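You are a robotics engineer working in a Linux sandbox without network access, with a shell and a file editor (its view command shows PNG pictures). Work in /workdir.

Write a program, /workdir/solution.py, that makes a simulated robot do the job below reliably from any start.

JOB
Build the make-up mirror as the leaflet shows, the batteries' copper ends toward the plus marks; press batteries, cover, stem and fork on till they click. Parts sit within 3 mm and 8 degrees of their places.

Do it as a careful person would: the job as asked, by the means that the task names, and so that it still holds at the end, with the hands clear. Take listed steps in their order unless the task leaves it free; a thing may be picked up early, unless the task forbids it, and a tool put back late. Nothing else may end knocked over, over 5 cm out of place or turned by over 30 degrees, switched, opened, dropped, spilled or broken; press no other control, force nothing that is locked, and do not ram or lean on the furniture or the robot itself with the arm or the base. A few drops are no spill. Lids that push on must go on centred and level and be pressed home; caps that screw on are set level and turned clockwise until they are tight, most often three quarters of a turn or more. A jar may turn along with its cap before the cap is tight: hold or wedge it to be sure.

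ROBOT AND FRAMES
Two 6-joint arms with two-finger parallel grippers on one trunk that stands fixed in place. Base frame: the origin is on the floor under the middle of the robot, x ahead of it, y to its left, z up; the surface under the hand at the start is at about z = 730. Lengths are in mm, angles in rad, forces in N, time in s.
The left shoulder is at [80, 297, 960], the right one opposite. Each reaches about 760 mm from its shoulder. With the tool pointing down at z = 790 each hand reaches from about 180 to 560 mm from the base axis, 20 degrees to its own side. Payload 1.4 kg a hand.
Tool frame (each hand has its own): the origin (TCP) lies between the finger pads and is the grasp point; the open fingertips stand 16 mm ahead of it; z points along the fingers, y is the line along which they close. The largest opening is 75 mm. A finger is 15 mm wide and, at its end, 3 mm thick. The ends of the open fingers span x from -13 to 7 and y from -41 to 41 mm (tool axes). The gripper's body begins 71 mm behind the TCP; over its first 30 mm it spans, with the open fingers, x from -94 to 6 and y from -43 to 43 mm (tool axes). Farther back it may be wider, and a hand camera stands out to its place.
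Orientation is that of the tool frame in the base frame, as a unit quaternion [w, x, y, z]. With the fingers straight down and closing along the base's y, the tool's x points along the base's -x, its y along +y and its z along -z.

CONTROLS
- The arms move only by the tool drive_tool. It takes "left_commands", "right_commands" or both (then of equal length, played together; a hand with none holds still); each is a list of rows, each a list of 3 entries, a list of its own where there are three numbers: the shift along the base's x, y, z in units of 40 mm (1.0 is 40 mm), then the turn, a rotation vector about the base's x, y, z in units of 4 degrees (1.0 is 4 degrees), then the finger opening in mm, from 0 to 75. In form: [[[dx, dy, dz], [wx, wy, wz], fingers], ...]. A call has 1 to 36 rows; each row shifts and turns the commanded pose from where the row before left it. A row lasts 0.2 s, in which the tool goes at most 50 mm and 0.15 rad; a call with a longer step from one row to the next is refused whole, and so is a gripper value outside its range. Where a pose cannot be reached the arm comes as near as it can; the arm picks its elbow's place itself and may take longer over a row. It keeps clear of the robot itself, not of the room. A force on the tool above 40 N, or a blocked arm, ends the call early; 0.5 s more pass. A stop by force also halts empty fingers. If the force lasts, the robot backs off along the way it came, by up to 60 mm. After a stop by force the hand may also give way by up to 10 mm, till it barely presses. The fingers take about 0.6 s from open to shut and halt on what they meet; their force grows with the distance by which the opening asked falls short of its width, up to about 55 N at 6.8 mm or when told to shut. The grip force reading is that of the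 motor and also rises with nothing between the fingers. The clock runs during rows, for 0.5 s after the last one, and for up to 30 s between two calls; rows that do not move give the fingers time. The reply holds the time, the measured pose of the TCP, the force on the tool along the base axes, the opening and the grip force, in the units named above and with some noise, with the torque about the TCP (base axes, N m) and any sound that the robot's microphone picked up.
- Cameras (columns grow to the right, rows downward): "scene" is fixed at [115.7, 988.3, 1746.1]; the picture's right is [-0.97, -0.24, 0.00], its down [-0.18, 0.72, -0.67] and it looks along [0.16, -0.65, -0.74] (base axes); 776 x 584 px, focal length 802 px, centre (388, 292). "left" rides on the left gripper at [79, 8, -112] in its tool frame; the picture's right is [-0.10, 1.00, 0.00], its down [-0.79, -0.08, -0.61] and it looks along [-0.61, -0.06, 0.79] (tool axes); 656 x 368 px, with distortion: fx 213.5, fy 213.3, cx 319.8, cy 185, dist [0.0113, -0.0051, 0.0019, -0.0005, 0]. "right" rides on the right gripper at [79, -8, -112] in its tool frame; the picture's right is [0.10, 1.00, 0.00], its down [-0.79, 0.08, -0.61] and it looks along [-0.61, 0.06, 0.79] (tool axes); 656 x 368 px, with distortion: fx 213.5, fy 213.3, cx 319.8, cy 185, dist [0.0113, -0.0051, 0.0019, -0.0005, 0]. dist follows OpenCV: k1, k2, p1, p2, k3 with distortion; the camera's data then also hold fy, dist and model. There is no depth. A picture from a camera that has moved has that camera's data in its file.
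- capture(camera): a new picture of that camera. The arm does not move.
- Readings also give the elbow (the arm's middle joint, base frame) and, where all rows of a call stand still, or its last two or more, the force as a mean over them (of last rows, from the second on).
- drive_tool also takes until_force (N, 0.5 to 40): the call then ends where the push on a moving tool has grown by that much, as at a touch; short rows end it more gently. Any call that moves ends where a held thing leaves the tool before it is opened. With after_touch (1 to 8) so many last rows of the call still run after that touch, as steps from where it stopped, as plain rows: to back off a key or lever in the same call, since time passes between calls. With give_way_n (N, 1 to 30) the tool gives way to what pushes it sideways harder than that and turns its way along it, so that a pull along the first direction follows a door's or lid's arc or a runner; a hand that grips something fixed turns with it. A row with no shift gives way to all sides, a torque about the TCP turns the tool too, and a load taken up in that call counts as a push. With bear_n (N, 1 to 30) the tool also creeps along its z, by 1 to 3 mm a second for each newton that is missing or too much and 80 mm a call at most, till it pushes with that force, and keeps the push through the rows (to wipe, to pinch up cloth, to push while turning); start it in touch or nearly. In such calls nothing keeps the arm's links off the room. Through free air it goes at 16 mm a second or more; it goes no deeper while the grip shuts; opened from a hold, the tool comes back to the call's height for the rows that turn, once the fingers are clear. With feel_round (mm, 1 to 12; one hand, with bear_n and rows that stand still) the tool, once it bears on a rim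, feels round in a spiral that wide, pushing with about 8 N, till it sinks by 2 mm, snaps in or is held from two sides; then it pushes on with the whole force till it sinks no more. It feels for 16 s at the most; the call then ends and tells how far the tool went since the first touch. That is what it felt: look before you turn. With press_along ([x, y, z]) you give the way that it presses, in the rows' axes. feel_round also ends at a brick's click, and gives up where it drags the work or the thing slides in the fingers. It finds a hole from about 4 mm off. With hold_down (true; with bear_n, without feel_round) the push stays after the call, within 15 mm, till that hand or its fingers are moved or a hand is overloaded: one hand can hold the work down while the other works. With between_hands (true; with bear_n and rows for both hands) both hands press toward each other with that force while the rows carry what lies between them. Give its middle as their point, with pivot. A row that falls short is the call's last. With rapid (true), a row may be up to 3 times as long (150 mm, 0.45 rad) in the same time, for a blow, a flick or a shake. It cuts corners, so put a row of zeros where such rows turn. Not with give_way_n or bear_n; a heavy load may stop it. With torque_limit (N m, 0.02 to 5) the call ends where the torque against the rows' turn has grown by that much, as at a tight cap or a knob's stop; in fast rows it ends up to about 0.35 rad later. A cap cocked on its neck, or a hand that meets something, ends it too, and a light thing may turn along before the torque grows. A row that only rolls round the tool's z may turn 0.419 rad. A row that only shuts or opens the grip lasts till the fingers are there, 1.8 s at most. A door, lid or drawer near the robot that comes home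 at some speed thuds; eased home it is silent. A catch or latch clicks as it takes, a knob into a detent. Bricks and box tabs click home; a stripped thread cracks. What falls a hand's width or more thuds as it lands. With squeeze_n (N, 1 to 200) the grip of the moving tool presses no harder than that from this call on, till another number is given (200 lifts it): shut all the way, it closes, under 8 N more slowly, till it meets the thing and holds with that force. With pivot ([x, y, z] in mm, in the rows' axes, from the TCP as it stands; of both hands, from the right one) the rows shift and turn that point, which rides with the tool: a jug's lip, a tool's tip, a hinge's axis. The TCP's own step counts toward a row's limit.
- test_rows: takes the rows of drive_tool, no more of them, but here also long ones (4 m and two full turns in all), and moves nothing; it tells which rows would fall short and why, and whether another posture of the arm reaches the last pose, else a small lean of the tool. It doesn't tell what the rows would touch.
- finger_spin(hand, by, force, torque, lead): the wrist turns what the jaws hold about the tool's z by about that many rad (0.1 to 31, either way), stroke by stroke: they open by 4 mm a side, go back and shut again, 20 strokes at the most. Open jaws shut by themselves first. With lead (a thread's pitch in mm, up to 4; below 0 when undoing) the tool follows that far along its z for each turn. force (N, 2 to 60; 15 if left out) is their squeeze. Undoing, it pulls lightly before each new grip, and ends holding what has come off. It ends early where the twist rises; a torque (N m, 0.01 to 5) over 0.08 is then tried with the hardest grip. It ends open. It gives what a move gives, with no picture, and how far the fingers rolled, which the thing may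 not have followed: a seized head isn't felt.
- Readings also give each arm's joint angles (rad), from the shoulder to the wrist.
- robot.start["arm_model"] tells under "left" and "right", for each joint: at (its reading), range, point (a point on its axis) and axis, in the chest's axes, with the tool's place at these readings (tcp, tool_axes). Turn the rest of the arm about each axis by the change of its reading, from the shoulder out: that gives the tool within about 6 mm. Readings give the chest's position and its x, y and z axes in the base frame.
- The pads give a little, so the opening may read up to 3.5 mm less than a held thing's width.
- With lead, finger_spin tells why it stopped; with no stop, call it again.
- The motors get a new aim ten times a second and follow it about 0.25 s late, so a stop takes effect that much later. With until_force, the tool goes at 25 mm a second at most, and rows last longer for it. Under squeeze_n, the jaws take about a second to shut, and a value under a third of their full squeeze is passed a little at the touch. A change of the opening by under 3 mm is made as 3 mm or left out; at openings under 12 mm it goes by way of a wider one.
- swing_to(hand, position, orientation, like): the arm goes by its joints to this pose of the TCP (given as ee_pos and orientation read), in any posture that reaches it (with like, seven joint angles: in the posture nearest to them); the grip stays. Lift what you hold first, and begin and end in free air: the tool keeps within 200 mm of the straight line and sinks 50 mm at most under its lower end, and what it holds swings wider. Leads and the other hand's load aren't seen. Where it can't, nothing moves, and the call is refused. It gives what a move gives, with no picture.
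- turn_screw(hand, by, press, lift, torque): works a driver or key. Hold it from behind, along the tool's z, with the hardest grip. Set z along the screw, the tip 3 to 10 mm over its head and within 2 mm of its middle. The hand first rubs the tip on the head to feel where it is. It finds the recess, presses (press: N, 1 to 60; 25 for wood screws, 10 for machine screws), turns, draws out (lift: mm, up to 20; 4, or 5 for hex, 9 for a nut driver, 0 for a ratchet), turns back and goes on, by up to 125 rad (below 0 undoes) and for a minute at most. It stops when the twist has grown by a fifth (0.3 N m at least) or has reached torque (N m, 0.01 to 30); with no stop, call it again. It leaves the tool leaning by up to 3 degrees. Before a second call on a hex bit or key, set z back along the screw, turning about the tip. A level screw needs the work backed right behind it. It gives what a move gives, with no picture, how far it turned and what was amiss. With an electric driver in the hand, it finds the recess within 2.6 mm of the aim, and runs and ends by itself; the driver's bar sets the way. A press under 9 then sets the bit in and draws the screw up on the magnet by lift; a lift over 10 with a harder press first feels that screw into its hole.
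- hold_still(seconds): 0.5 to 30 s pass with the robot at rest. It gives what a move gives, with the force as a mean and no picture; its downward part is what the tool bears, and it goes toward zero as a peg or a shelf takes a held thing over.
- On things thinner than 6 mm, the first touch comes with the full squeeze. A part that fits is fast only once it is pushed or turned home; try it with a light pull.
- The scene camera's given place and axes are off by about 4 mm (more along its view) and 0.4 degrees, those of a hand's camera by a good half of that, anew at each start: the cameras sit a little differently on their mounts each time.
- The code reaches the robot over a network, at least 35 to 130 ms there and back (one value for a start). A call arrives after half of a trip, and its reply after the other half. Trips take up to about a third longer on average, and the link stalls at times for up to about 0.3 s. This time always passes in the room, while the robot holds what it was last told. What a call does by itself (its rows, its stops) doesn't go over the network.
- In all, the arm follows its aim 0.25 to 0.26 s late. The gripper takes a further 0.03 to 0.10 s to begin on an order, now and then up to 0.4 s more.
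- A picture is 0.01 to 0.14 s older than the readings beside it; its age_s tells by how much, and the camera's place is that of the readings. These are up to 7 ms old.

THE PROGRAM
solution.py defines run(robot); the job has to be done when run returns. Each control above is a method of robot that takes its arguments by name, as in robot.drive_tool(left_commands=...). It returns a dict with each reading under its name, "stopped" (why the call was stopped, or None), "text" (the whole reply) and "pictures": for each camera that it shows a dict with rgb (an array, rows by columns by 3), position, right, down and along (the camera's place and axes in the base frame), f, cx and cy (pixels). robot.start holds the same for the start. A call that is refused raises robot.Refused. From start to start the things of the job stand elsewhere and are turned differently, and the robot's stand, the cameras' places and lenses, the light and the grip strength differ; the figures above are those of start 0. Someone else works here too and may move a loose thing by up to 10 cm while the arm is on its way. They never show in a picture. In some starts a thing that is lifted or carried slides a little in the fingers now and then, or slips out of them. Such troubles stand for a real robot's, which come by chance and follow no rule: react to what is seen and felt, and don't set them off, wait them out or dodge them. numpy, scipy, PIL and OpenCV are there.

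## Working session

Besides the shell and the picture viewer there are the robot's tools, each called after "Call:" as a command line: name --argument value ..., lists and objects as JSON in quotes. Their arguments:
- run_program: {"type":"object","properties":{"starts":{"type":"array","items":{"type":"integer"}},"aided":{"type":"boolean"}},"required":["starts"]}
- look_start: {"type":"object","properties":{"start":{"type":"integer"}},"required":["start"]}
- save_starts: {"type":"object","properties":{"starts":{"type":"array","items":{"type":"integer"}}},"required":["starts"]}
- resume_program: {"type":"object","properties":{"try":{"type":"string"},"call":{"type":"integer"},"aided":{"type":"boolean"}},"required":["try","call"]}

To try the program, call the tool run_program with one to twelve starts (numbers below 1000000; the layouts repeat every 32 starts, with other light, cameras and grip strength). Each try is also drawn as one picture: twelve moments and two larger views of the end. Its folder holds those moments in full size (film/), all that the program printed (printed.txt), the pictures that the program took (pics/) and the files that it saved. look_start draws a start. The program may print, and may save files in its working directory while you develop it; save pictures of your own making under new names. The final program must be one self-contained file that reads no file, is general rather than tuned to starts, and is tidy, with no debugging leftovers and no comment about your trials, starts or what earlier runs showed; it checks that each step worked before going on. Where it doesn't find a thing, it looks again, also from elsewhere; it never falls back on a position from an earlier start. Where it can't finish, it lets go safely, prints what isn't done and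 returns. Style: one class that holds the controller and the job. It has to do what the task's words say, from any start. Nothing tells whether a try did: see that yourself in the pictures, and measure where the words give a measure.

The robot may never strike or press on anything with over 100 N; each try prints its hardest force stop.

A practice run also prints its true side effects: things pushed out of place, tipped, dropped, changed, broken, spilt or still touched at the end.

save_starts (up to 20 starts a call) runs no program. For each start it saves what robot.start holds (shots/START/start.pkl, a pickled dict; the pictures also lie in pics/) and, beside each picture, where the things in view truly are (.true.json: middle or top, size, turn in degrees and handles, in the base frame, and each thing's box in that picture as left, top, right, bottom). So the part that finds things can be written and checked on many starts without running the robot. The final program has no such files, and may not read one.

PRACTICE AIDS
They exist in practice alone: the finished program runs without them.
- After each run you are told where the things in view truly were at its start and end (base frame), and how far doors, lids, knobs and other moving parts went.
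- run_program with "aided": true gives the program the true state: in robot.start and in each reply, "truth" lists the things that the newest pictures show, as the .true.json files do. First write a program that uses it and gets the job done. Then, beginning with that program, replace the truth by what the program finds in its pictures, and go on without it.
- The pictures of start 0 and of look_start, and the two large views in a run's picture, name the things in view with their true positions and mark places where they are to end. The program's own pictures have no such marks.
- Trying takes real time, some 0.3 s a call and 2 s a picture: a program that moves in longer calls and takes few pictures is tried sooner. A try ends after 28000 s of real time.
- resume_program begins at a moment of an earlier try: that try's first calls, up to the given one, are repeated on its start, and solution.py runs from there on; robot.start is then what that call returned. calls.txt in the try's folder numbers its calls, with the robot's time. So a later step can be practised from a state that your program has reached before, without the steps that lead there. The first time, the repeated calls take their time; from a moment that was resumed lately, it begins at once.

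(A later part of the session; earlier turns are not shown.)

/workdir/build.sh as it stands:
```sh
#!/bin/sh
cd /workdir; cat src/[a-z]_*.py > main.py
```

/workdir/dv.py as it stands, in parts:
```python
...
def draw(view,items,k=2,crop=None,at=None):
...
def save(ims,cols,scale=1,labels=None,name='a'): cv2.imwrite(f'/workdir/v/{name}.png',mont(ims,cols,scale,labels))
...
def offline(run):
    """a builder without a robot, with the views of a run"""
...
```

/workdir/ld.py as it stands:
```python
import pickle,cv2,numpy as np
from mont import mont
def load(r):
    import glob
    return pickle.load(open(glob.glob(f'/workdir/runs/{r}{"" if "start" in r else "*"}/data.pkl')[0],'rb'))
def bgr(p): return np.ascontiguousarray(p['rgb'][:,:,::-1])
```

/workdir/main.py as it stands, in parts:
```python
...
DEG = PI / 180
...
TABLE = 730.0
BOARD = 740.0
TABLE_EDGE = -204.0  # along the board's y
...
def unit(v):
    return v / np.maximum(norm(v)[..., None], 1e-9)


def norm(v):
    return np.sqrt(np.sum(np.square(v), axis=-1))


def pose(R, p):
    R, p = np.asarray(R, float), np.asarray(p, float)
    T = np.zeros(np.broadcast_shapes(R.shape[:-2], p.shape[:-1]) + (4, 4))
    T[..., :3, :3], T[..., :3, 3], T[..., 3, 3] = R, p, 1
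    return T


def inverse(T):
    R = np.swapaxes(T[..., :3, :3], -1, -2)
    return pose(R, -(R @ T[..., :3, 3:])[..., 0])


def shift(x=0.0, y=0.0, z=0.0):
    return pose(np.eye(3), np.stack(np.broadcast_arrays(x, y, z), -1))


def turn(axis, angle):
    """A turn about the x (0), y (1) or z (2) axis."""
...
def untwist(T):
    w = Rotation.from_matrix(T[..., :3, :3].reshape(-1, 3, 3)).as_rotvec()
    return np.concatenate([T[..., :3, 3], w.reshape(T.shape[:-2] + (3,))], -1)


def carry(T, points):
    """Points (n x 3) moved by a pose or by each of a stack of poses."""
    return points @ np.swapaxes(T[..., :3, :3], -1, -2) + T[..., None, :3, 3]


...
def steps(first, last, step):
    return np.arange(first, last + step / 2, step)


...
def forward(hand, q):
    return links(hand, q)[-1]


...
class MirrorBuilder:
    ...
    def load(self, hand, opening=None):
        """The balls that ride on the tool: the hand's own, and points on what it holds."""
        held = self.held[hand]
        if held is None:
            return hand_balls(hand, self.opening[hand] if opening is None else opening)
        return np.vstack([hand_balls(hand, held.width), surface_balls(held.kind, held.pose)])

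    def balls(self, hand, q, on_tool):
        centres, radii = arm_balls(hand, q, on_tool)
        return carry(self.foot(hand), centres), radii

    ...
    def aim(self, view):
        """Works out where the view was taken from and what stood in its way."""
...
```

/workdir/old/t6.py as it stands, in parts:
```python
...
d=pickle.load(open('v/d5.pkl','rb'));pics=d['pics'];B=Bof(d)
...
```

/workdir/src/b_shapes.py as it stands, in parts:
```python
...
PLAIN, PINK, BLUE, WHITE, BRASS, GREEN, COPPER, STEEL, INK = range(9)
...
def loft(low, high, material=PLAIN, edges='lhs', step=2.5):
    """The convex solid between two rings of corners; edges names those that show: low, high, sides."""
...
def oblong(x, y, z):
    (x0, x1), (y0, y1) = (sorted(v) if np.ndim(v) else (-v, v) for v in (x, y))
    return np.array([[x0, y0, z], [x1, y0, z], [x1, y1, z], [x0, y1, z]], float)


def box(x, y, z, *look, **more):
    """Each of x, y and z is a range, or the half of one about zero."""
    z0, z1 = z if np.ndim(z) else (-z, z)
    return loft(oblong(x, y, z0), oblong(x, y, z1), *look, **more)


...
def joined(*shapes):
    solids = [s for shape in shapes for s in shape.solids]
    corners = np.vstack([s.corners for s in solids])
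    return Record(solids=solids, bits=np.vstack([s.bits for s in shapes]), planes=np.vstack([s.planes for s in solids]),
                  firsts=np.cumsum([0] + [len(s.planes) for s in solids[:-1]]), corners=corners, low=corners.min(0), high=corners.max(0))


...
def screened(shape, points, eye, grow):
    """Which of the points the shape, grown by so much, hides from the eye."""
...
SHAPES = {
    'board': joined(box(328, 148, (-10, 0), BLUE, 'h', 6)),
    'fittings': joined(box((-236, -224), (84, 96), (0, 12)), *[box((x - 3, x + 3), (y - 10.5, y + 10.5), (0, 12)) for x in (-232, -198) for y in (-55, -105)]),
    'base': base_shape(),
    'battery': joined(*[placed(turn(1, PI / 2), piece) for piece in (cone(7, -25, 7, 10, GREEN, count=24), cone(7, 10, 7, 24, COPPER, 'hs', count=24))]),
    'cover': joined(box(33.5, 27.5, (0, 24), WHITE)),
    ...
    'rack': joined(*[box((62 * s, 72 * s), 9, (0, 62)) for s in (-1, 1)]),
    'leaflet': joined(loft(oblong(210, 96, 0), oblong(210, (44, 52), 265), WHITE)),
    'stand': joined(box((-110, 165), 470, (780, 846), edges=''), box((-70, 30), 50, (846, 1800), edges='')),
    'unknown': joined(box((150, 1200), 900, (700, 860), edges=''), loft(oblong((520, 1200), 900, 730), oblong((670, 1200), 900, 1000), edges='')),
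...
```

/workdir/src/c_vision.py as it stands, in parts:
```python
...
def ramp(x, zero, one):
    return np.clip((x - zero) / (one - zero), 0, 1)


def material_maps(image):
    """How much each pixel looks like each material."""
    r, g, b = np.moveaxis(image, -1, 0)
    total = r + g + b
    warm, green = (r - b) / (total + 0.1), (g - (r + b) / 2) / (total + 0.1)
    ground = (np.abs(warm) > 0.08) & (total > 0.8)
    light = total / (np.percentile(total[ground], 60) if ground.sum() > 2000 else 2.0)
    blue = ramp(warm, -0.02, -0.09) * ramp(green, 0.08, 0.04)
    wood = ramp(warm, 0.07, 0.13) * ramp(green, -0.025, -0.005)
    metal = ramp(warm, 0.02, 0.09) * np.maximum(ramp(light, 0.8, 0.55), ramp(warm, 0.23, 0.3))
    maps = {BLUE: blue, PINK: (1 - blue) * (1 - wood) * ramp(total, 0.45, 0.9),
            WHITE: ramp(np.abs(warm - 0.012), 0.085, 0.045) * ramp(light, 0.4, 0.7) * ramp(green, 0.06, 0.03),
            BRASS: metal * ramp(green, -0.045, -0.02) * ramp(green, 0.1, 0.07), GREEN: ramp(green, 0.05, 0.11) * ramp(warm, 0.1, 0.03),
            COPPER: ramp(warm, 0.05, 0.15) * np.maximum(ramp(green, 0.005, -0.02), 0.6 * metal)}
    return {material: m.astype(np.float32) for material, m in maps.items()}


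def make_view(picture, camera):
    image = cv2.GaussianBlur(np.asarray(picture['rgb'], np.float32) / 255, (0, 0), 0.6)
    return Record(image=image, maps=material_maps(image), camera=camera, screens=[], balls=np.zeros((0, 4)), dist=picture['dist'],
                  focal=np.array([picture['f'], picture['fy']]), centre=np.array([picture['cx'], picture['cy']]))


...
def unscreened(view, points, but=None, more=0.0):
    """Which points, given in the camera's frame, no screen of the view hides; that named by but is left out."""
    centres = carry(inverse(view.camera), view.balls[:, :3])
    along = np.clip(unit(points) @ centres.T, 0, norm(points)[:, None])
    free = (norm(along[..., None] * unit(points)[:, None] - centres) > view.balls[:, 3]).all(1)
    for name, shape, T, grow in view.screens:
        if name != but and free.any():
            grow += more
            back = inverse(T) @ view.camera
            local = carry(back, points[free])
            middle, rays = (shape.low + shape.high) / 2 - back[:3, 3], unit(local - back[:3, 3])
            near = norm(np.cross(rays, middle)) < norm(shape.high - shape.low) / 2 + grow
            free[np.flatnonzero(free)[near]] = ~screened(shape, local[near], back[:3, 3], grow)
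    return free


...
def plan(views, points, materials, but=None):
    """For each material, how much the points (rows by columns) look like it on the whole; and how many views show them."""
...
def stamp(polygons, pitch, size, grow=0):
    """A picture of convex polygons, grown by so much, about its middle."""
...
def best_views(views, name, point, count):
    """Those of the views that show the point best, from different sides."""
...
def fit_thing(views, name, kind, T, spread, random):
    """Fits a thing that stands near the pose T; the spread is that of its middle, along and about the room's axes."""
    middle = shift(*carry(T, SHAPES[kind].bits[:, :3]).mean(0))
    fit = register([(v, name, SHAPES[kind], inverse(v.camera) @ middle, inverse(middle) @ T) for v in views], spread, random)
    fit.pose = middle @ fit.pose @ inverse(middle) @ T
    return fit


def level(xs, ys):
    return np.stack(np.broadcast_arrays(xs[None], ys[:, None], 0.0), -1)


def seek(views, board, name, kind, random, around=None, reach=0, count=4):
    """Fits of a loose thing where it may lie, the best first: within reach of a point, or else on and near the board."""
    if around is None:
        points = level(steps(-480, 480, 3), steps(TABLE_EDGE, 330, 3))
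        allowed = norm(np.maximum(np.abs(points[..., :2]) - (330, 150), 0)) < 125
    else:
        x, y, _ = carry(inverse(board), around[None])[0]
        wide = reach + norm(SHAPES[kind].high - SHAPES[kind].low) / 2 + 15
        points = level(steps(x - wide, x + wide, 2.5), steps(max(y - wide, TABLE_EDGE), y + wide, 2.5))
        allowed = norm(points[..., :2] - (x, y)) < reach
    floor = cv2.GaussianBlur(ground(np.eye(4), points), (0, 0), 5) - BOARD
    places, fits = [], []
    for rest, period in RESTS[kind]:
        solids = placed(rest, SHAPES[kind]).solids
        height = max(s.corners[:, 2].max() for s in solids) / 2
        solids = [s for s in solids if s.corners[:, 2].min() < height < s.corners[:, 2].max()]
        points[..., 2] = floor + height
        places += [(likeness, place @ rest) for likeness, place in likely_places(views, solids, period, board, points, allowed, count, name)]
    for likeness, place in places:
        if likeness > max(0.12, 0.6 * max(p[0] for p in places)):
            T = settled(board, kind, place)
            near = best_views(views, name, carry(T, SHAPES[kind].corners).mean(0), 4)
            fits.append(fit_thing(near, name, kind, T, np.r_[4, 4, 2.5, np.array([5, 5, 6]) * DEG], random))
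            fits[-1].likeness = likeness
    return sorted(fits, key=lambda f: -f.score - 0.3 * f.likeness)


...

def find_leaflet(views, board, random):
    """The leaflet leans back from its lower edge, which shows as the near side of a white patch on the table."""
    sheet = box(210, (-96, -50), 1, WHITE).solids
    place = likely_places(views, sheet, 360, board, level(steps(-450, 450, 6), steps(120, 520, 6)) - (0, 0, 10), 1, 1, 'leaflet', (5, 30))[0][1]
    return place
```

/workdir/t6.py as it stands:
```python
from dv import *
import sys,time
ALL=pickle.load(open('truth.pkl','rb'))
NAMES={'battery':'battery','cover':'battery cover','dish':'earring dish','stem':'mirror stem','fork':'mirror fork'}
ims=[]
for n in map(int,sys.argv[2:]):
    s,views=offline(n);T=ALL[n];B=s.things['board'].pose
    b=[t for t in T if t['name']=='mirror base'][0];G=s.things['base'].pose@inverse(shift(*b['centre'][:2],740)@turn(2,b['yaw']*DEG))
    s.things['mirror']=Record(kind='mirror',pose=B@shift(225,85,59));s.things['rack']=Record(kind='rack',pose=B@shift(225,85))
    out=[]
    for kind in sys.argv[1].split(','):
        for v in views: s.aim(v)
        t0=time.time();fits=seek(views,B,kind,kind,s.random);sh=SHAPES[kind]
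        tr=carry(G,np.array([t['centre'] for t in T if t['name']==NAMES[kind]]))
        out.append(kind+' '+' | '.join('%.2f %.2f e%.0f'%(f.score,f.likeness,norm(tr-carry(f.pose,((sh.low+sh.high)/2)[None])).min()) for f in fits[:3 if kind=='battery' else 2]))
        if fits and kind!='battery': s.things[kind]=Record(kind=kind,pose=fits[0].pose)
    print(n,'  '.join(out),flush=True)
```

View /workdir/v/a.png

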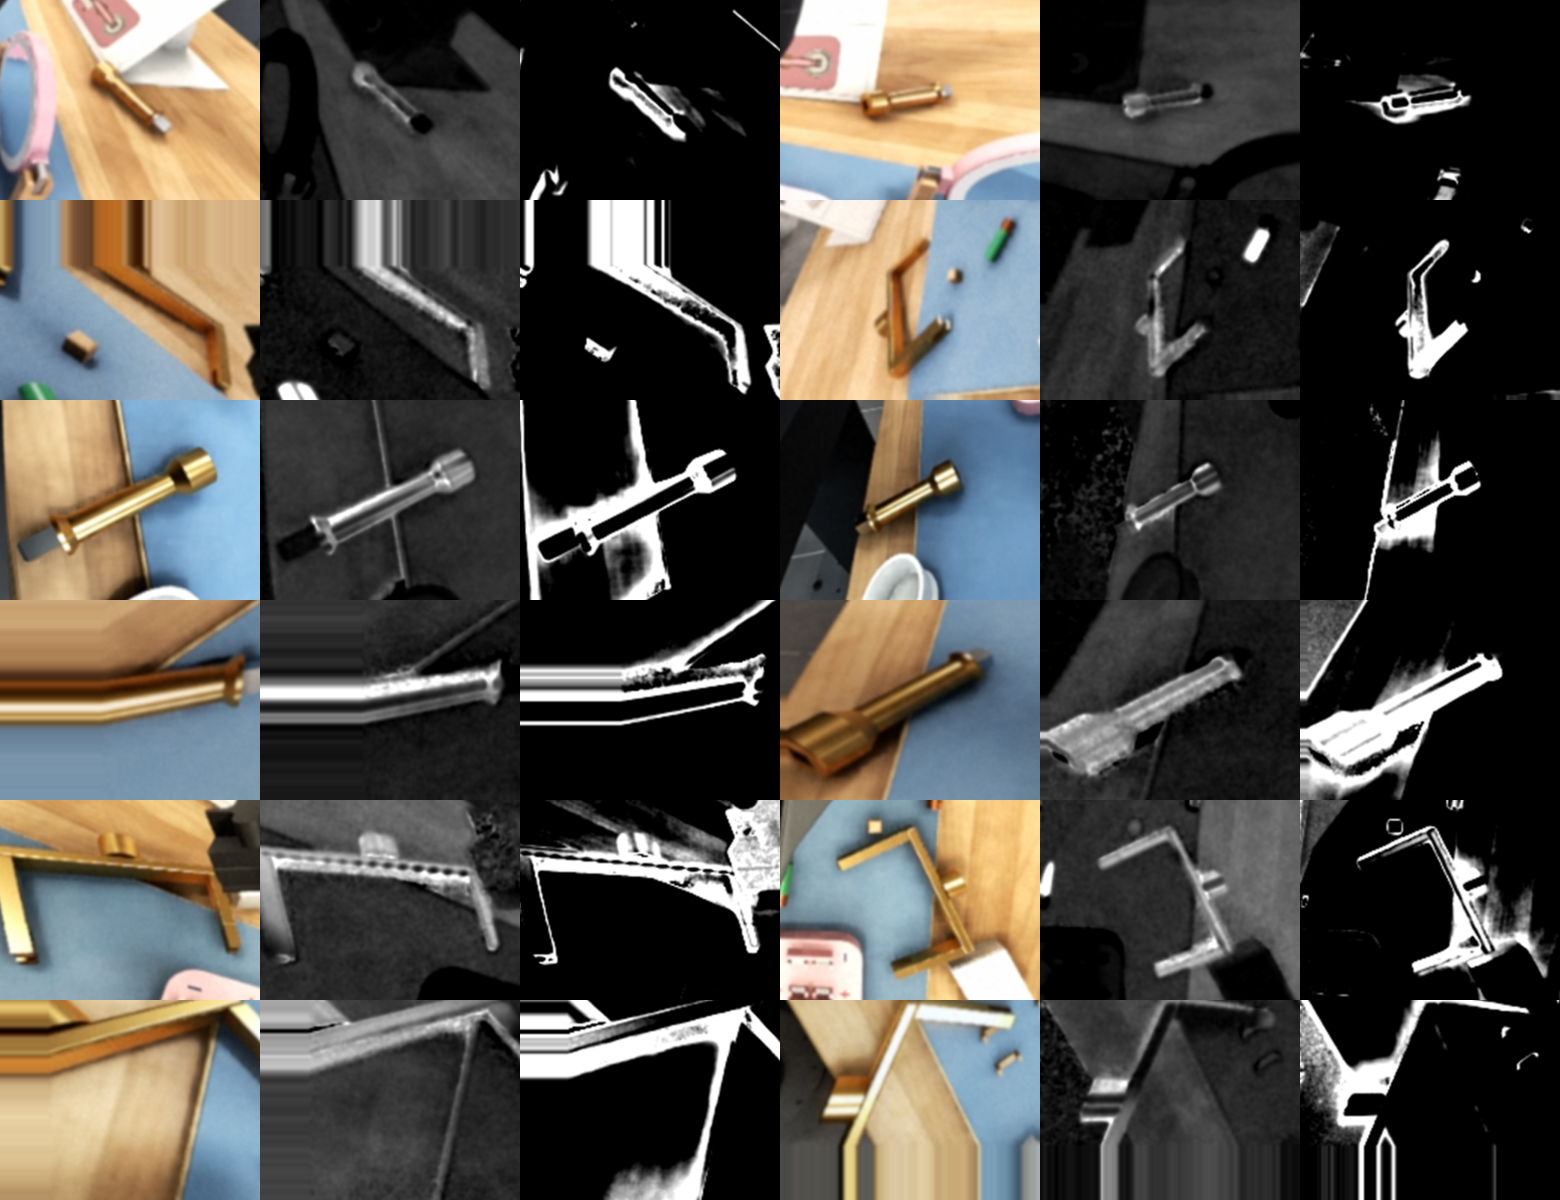

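```bash
cd /workdir && python3 - <<'E'
p='src/c_vision.py';s=open(p).read()
a=s.index('def material_maps');b=s.index('def make_view')
s=s[:a]+'''def material_maps(image):
    """How much each pixel looks like each material."""
    r, g, b = np.moveaxis(image, -1, 0)
    total = r + g + b
    warm, green = (r - b) / (total + 0.1), (g - (r + b) / 2) / (total + 0.1)
    yellow = cv2.GaussianBlur(np.log((g + 0.03) ** 2 / ((r + 0.03) * (b + 0.03))), (0, 0), 0.6)
    floor = (np.abs(warm) > 0.08) & (total > 0.8)
    if floor.sum() > 2000:
        light, yellow = total / np.percentile(total[floor], 60), yellow - np.median((yellow + 0.06 * (warm < 0))[floor])
    else:
        light, yellow = total / 2, yellow - 0.13
    blue = ramp(warm, -0.02, -0.09) * ramp(green, 0.08, 0.04)
    wood = ramp(warm, 0.07, 0.13) * ramp(green, -0.025, -0.005)
    maps = {BLUE: blue, PINK: (1 - blue) * (1 - wood) * ramp(total, 0.45, 0.9),
            WHITE: ramp(np.abs(warm - 0.012), 0.085, 0.045) * ramp(light, 0.4, 0.7) * ramp(green, 0.06, 0.03),
            BRASS: ramp(warm, 0.02, 0.08) * (0.25 + 0.75 * ramp(yellow, 0.03, 0.14)), GREEN: ramp(green, 0.05, 0.11) * ramp(warm, 0.1, 0.03),
            COPPER: ramp(warm, 0.05, 0.15) * np.maximum(ramp(green, 0.005, -0.02), 0.6 * ramp(light, 0.8, 0.55))}
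    return {material: m.astype(np.float32) for material, m in maps.items()}


'''+s[b:]
s=s.replace('''    along = np.clip(unit(points) @ centres.T, 0, norm(points)[:, None])
    free = (norm(along[..., None] * unit(points)[:, None] - centres) > view.balls[:, 3]).all(1)
''','''    ahead = unit(points) @ centres.T
    along = np.clip(ahead, 0, norm(points)[:, None])
    free = (along * (along - 2 * ahead) + norm(centres) ** 2 > view.balls[:, 3] ** 2).all(1)
''')
s=s.replace('''            local = carry(back, points[free])
            middle, rays = (shape.low + shape.high) / 2 - back[:3, 3], unit(local - back[:3, 3])
            near = norm(np.cross(rays, middle)) < norm(shape.high - shape.low) / 2 + grow
            free[np.flatnonzero(free)[near]] = ~screened(shape, local[near], back[:3, 3], grow)
''','''            local = carry(back, points[free])
            ends = (np.array([shape.low - grow, shape.high + grow])[:, None] - local) / (back[:3, 3] - local + 1e-9)
            near = np.maximum(ends.min(0).max(1), 0) < np.minimum(ends.max(0).min(1), 1)
            free[np.flatnonzero(free)[near]] = ~screened(shape, local[near], back[:3, 3], grow)
''')
s=s.replace("    return sorted(fits, key=lambda f: -f.score - 0.3 * f.likeness)","    return sorted(fits, key=lambda f: -f.score * min(1, f.support / 60) - 0.3 * f.likeness)")
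s=s.replace("level(steps(-480, 480, 3), steps(TABLE_EDGE, 330, 3))","level(steps(-480, 480, 4), steps(TABLE_EDGE, 330, 4))")
a=s.index("def find_leaflet")
s=s[:a]+'''def find_leaflet(views, board, random):
    """The leaflet leans back from its lower edge, which shows as the near side of a white patch on the table."""
    points = level(steps(-450, 450, 5), steps(120, 420, 5)) + (0, 0, TABLE - BOARD)
    white = plan(views, carry(board, points), [WHITE], 'leaflet')[0][0]
    sheet, before = [oblong(210, (-96, -76), 0)], [oblong(240, (-120, -98), 0), oblong((-240, -215), (-98, -76), 0), oblong((215, 240), (-98, -76), 0)]
    angles = steps(-36, 36, 1.5) * DEG
    kernels = [[stamp([carry(turn(2, a), p + (0, 96, 0)) for p in polygons], 5, 52) for polygons in (sheet, before)] for a in angles]
    scores = np.array([cv2.filter2D(white, -1, a / a.sum() - b / b.sum(), borderType=cv2.BORDER_CONSTANT) for a, b in kernels])
    k, row, column = np.unravel_index(scores.argmax(), scores.shape)
    T = board @ shift(*points[row, column]) @ turn(2, angles[k]) @ shift(0, 96)
    return fit_thing(best_views(views, 'leaflet', carry(T, np.array([[0, -60, 70]]))[0], 6), 'leaflet', 'leaflet', T,
                     np.r_[6, 10, 0.5, np.array([0.1, 0.1, 2]) * DEG], random).pose
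'''
open(p,'w').write(s)
p='src/b_shapes.py';s=open(p).read()
s=s.replace("""    'leaflet': joined(loft(oblong(210, 96, 0), oblong(210, (44, 52), 265), WHITE)),
""","""    'leaflet': joined(loft(oblong(210, (-96, -93), 0), oblong(210, (49, 52), 265), WHITE), box(110, (-90, 96), (0, 3), edges='')),
""")
open(p,'w').write(s)
E
./build.sh; cat > t9.py <<'E'
from dv import *
import sys,time
ALL=pickle.load(open('truth.pkl','rb'));ims=[]
for n in map(int,sys.argv[1:]):
    s,views=offline(n);T=ALL[n];B=s.things['board'].pose
    b=[t for t in T if t['name']=='mirror base'][0];G=s.things['base'].pose@inverse(shift(*b['centre'][:2],740)@turn(2,b['yaw']*DEG))
    s.things['mirror']=Record(kind='mirror',pose=B@shift(225,85,59));s.things['rack']=Record(kind='rack',pose=B@shift(225,85))
    for v in views: s.aim(v)
    t0=time.time();L=find_leaflet(views,B,s.random)
    t=[t for t in T if 'leaflet' in t['name']][0];d=untwist(inverse(G@shift(*t['centre'][:2],730)@turn(2,t['yaw']*DEG))@L)
    print(n,d[:3],(d[5]/DEG).round(1),'%.1f'%(time.time()-t0))
    for v in best_views(views,'leaflet',carry(L,np.array([[0,-60,70]]))[0],2): ims.append(draw(v,[('leaflet',SHAPES['leaflet'],L,(255,0,0))],.75))
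save(ims,3)
E
export OMP_NUM_THREADS=1 OPENBLAS_NUM_THREADS=1; python3 t9.py 0 3 8 11 18 26; time python3 t6.py fork,stem,cover,dish,battery 11
```

```text
0 [-3.    3.53 -0.86] 0.1 0.7
3 [1.55 1.92 0.59] -0.7 0.7
8 [-2.15  2.29  0.47] 0.0 0.7
11 [2.33 4.15 1.93] 0.3 0.7
18 [ 0.11 -0.48 -0.94] -0.2 0.7
26 [1.05 4.23 1.27] -0.3 0.7
11 fork 0.24 0.52 e2 | 0.09 0.39 e493  stem 0.32 0.53 e1 | 0.14 0.51 e15  cover 0.64 0.78 e1 | 0.16 0.70 e388  dish 0.69 0.86 e2  battery 0.48 0.57 e2 | 0.40 0.64 e4 | 0.35 0.47 e15
real	0m15.110s
user	0m14.193s
sys	0m0.912s
```

View /workdir/v/a.png

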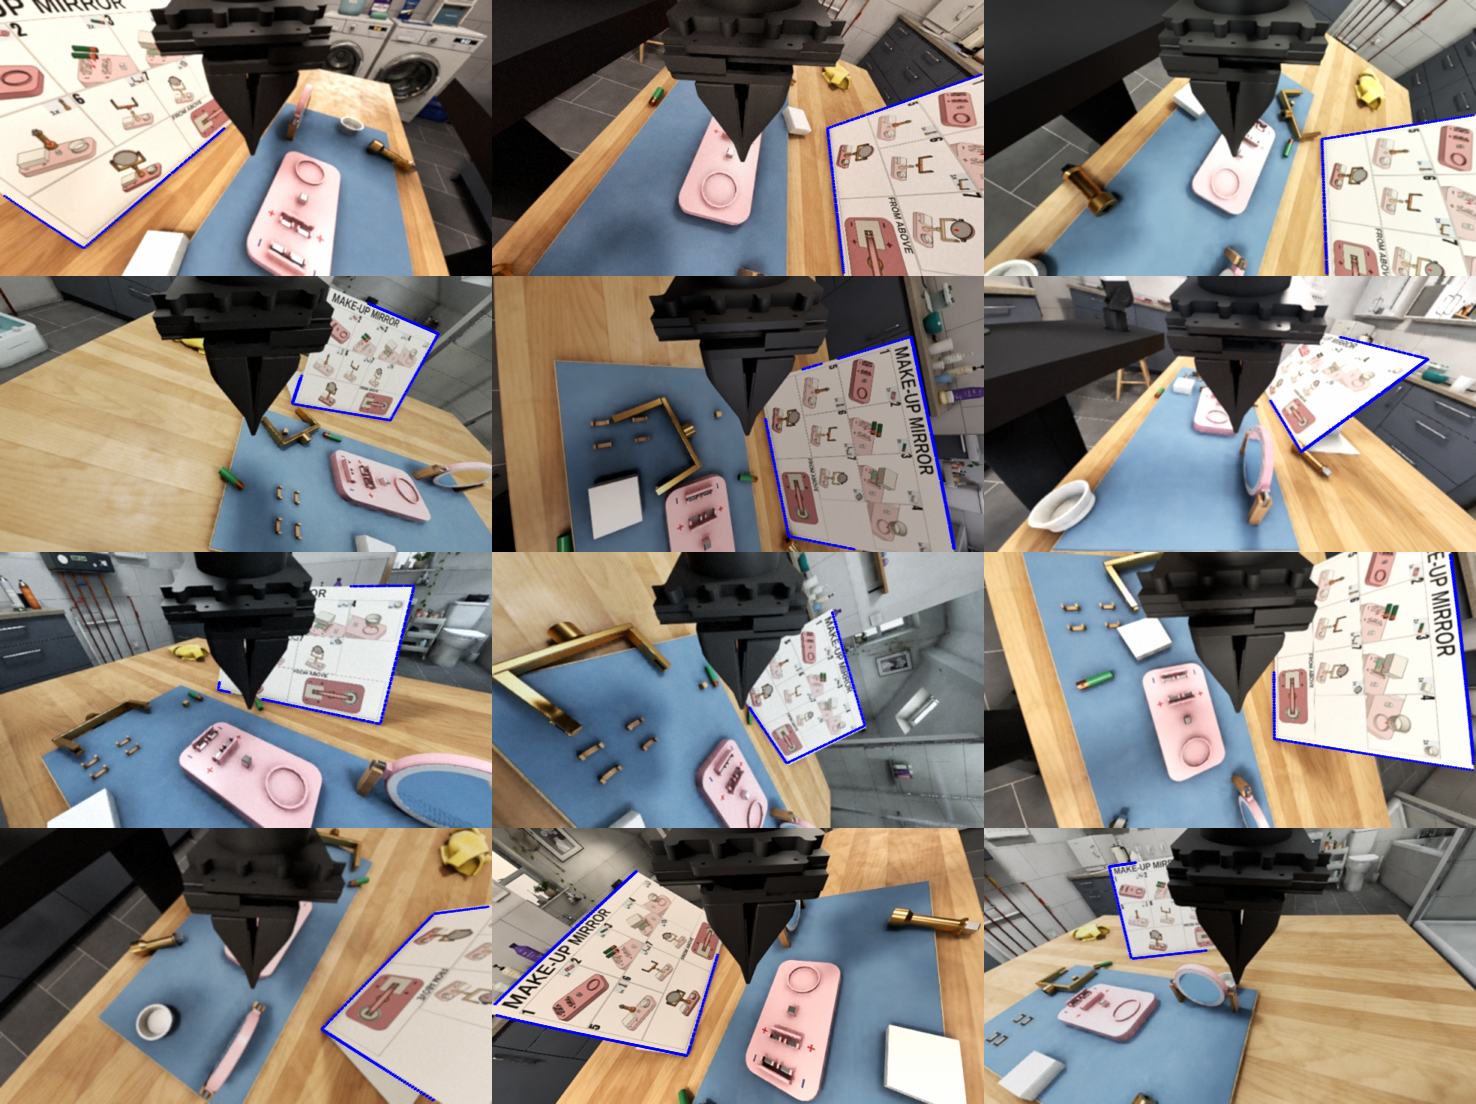

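```bash
cd /workdir && sed -i "s/^    out=\[\]/    out=[]\n    for v in views: s.aim(v)\n    s.things['leaflet']=Record(kind='leaflet',pose=find_leaflet(views,B,s.random))/" t6.py && export OMP_NUM_THREADS=1 OPENBLAS_NUM_THREADS=1 && (python3 t6.py fork,stem,cover,dish,battery $(seq 0 31) > o1.txt 2>&1 &) ; cat > t10.py <<'E'
from dv import *
for n,call in((2,32),(23,30)):
    s,views=offline(n)
    for v in views:
        if abs(v.call-call)<=5: print(n,v.call,v.hand,v.bent/DEG, forward(v.hand,v.bent)[:3,3], v.other/DEG)
E
python3 t10.py; sed -n 28,36p runs/014_start34/calls.txt; ls runs/014_start34/film
```

```text
2 27 left [ 31.85  15.64 118.36  54.43 -46.74  26.16] [338.66 314.91 921.04] [-42.82 -11.93 100.5   68.6   -0.11   0.16]
2 29 left [ 78.62 -25.04 145.86  68.05 -40.54  21.73] [193.85 354.42 943.97] [-42.76 -12.01 100.57  68.57  -0.2    0.15]
2 31 left [ 19.49 -42.97 138.28  57.18  -1.52  28.3 ] [224.83 331.53 959.78] [-42.78 -11.98 100.54  68.59  -0.11   0.17]
2 33 left [  2.18 -35.2  138.7   52.43  10.4   19.37] [239.39 322.5  940.64] [-42.67 -11.96 100.51  68.6   -0.2    0.17]
2 35 left [-73.63  11.36 115.04  75.65  36.48  54.78] [182.18 132.38 918.92] [-42.67 -11.96 100.51  68.6   -0.2    0.17]
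2 37 left [-67.72  47.98  64.52  86.87  24.25  17.99] [244.13  -1.99 894.17] [-42.7  -11.97 100.5   68.6   -0.21   0.17]
23 25 left [-21.43  50.3   51.83  79.8  -46.78  53.78] [419.98   2.43 974.75] [-43.11 -12.55 100.85  67.92   0.08   0.6 ]
23 27 left [  7.23  23.33 107.06  52.07 -52.76  52.34] [393.65 187.64 943.71] [-42.91 -12.63 100.92  67.9    0.11   0.63]
23 29 left [ -6.59 -19.02 134.02  46.12  -8.79  70.42] [293.28 206.22 936.13] [-42.93 -12.72 101.03  67.85   0.12   0.65]
23 31 left [ 35.01 -32.18 152.47  63.42 -33.68  93.07] [225.13 258.42 923.9 ] [-42.91 -12.72 101.03  67.85   0.12   0.65]
23 33 left [ 17.16 -17.46 162.53  -6.3  -41.59  48.73] [314.55 237.2  893.49] [-42.93 -12.73 101.04  67.85   0.12   0.65]
23 35 left [-32.19 -25.18 137.9   31.04  -2.41 -38.42] [300.73 172.46 944.62] [-42.89 -12.72 101.03  67.85   0.13   0.65]
28 60.0 s drive_tool
29 60.0 s capture
30 64.0 s drive_tool
31 64.0 s capture
32 66.2 s drive_tool
33 66.2 s capture
34 72.3 s drive_tool
35 72.3 s capture
36 76.5 s drive_tool
00_0s.png
01_5s.png
02_12s.png
03_19s.png
04_25s.png
05_34s.png
06_41s.png
07_49s.png
08_57s.png
09_64s.png
10_72s.png
11_77s.png
```

```bash
cd /workdir && sleep 200; cat o1.txt | sed 's/0\././g' | awk '{print}' | cut -c1-230; cp main.py old/main_v1.py
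```

```text
0 fork .35 .60 e5  stem .30 .51 e1 | .17 .50 e17  cover .57 .61 e3 | .40 .62 e5  dish .57 .72 e2 | .02 .45 e667  battery .39 .64 e4 | .37 .66 e3 | .42 .42 e13
1 fork .34 .49 e1 | .06 .32 e564  stem .24 .62 e2 | .16 .57 e16  cover .54 .79 e3 | .27 .75 e11  dish .40 .79 e2  battery .35 .76 e1 | .38 .64 e1
2 fork .37 .45 e2 | .11 .30 e443  stem .28 .63 e1 | .17 .56 e17  cover .44 .78 e1 | .33 .70 e9  dish .60 .69 e1  battery .42 .51 e2 | .28 .57 e0 | .32 .38 e14
3 fork .32 .65 e1 | .08 .45 e507  stem .25 .59 e2 | .14 .57 e13  cover .69 .89 e2 | .36 .83 e8  dish .56 .78 e3  battery .59 .54 e2 | .46 .60 e2 | .31 .43 e15
4 fork .37 .43 e3 | .22 .29 e56  stem .35 .64 e2 | .18 .60 e14  cover .60 .80 e2 | .17 .69 e2  dish .53 .62 e4 | .29 .46 e489  battery .36 .66 e2 | .34 .61 e2 | .28 .42 e13
5 fork .40 .69 e5  stem .34 .60 e3 | .16 .54 e13  cover .72 .92 e2 | .18 .65 e345  dish .60 .66 e4 | .12 .50 e528  battery .56 .69 e2 | .42 .77 e3
6 fork .41 .61 e1  stem .36 .58 e2 | .19 .52 e14  cover .49 .81 e4 | .34 .75 e11  dish .52 .74 e2 | .18 .49 e629  battery .45 .70 e1 | .45 .52 e4 | .27 .44 e14
7 fork .38 .52 e3 | .12 .42 e307  stem .28 .65 e1 | .15 .59 e16  cover .73 .82 e3 | .35 .73 e11  dish .52 .83 e1  battery .59 .65 e3 | .47 .63 e2 | .37 .45 e14
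8 fork .37 .63 e1  stem .20 .30 e7 | .12 .25 e30  cover .57 .87 e3 | .31 .70 e10  dish .54 .69 e5 | .08 .45 e677  battery .50 .79 e4 | .38 .66 e3 | .39 .49 e13
9 fork .39 .44 e2 | .17 .30 e480  stem .42 .55 e2 | .27 .53 e17  cover .64 .82 e1 | .20 .68 e420  dish .56 .72 e2 | .21 .51 e390  battery .51 .55 e2 | .37 .72 e3 | .43 .45 e14
10 fork .41 .65 e2 | .27 .48 e55  stem .32 .68 e2 | .17 .60 e16  cover .63 .77 e1 | .37 .66 e8  dish .47 .61 e3 | .08 .38 e32  battery .42 .74 e3 | .38 .62 e3 | .26 .46 e14
11 fork .24 .52 e2 | .10 .37 e554  stem .32 .53 e1 | .14 .51 e15  cover .65 .78 e1 | .15 .69 e397  dish .69 .86 e2  battery .48 .57 e2 | .40 .64 e4 | .36 .47 e15
12 fork .39 .54 e12 | .10 .38 e474  stem .25 .58 e9 | .12 .52 e19  cover .74 .75 e11 | .35 .63 e19  dish .41 .74 e14  battery .49 .59 e9 | .35 .46 e8
13 fork .36 .58 e3 | .04 .40 e124  stem .27 .64 e3 | .18 .56 e20  cover .68 .67 e2 | .32 .63 e8  dish .54 .65 e1 | .17 .41 e584  battery .53 .73 e2 | .46 .69 e2
14 fork .26 .50 e3 | .10 .33 e290  stem .27 .58 e2 | .16 .56 e18  cover .49 .78 e5 | .16 .70 e576  dish .55 .80 e1 | .13 .49 e278  battery .42 .74 e2 | .29 .64 e2
15 fork .32 .62 e1 | .11 .40 e364  stem .36 .69 e3 | .18 .62 e16  cover .57 .70 e2 | .16 .64 e416  dish .65 .77 e5  battery .44 .63 e2 | .32 .61 e2 | .28 .40 e15
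16 fork .39 .64 e3  stem .34 .69 e2 | .21 .62 e15  cover .74 .65 e3 | .50 .65 e8  dish .57 .77 e2 | .26 .48 e386  battery .42 .72 e2 | .38 .72 e3
17 fork .46 .57 e2  stem .37 .47 e1 | .20 .50 e14  cover .62 .72 e2 | .29 .72 e8  dish .60 .73 e2  battery .60 .71 e2 | .49 .70 e2 | .29 .43 e15
18 fork .40 .58 e2 | .09 .38 e507  stem .28 .55 e1 | .16 .46 e17  cover .70 .83 e2 | .32 .68 e8  dish .54 .74 e3  battery .50 .57 e2 | .32 .72 e1
19 fork .49 .59 e2  stem .30 .54 e2 | .18 .50 e16  cover .58 .64 e2 | .34 .59 e8  dish .54 .68 e4 | .21 .49 e148  battery .62 .66 e3 | .54 .63 e2 | .41 .41 e15
20 fork .47 .64 e1  stem .28 .49 e2 | .16 .45 e18  cover .65 .79 e2 | .42 .69 e8  dish .58 .84 e3  battery .64 .58 e2 | .46 .52 e4 | .19 .40 e10
21 fork .32 .51 e2 | .09 .37 e353  stem .29 .59 e1 | .17 .53 e13  cover .51 .89 e1 | .32 .77 e9  dish .61 .72 e1 | .19 .46 e355  battery .52 .53 e4 | .28 .60 e2 | .25 .40 e12
22 fork .40 .43 e1 | .19 .33 e54  stem .36 .64 e1 | .20 .58 e16  cover .68 .82 e2 | .39 .74 e11  dish .51 .66 e1  battery .54 .72 e1 | .51 .69 e3 | .31 .44 e13
```

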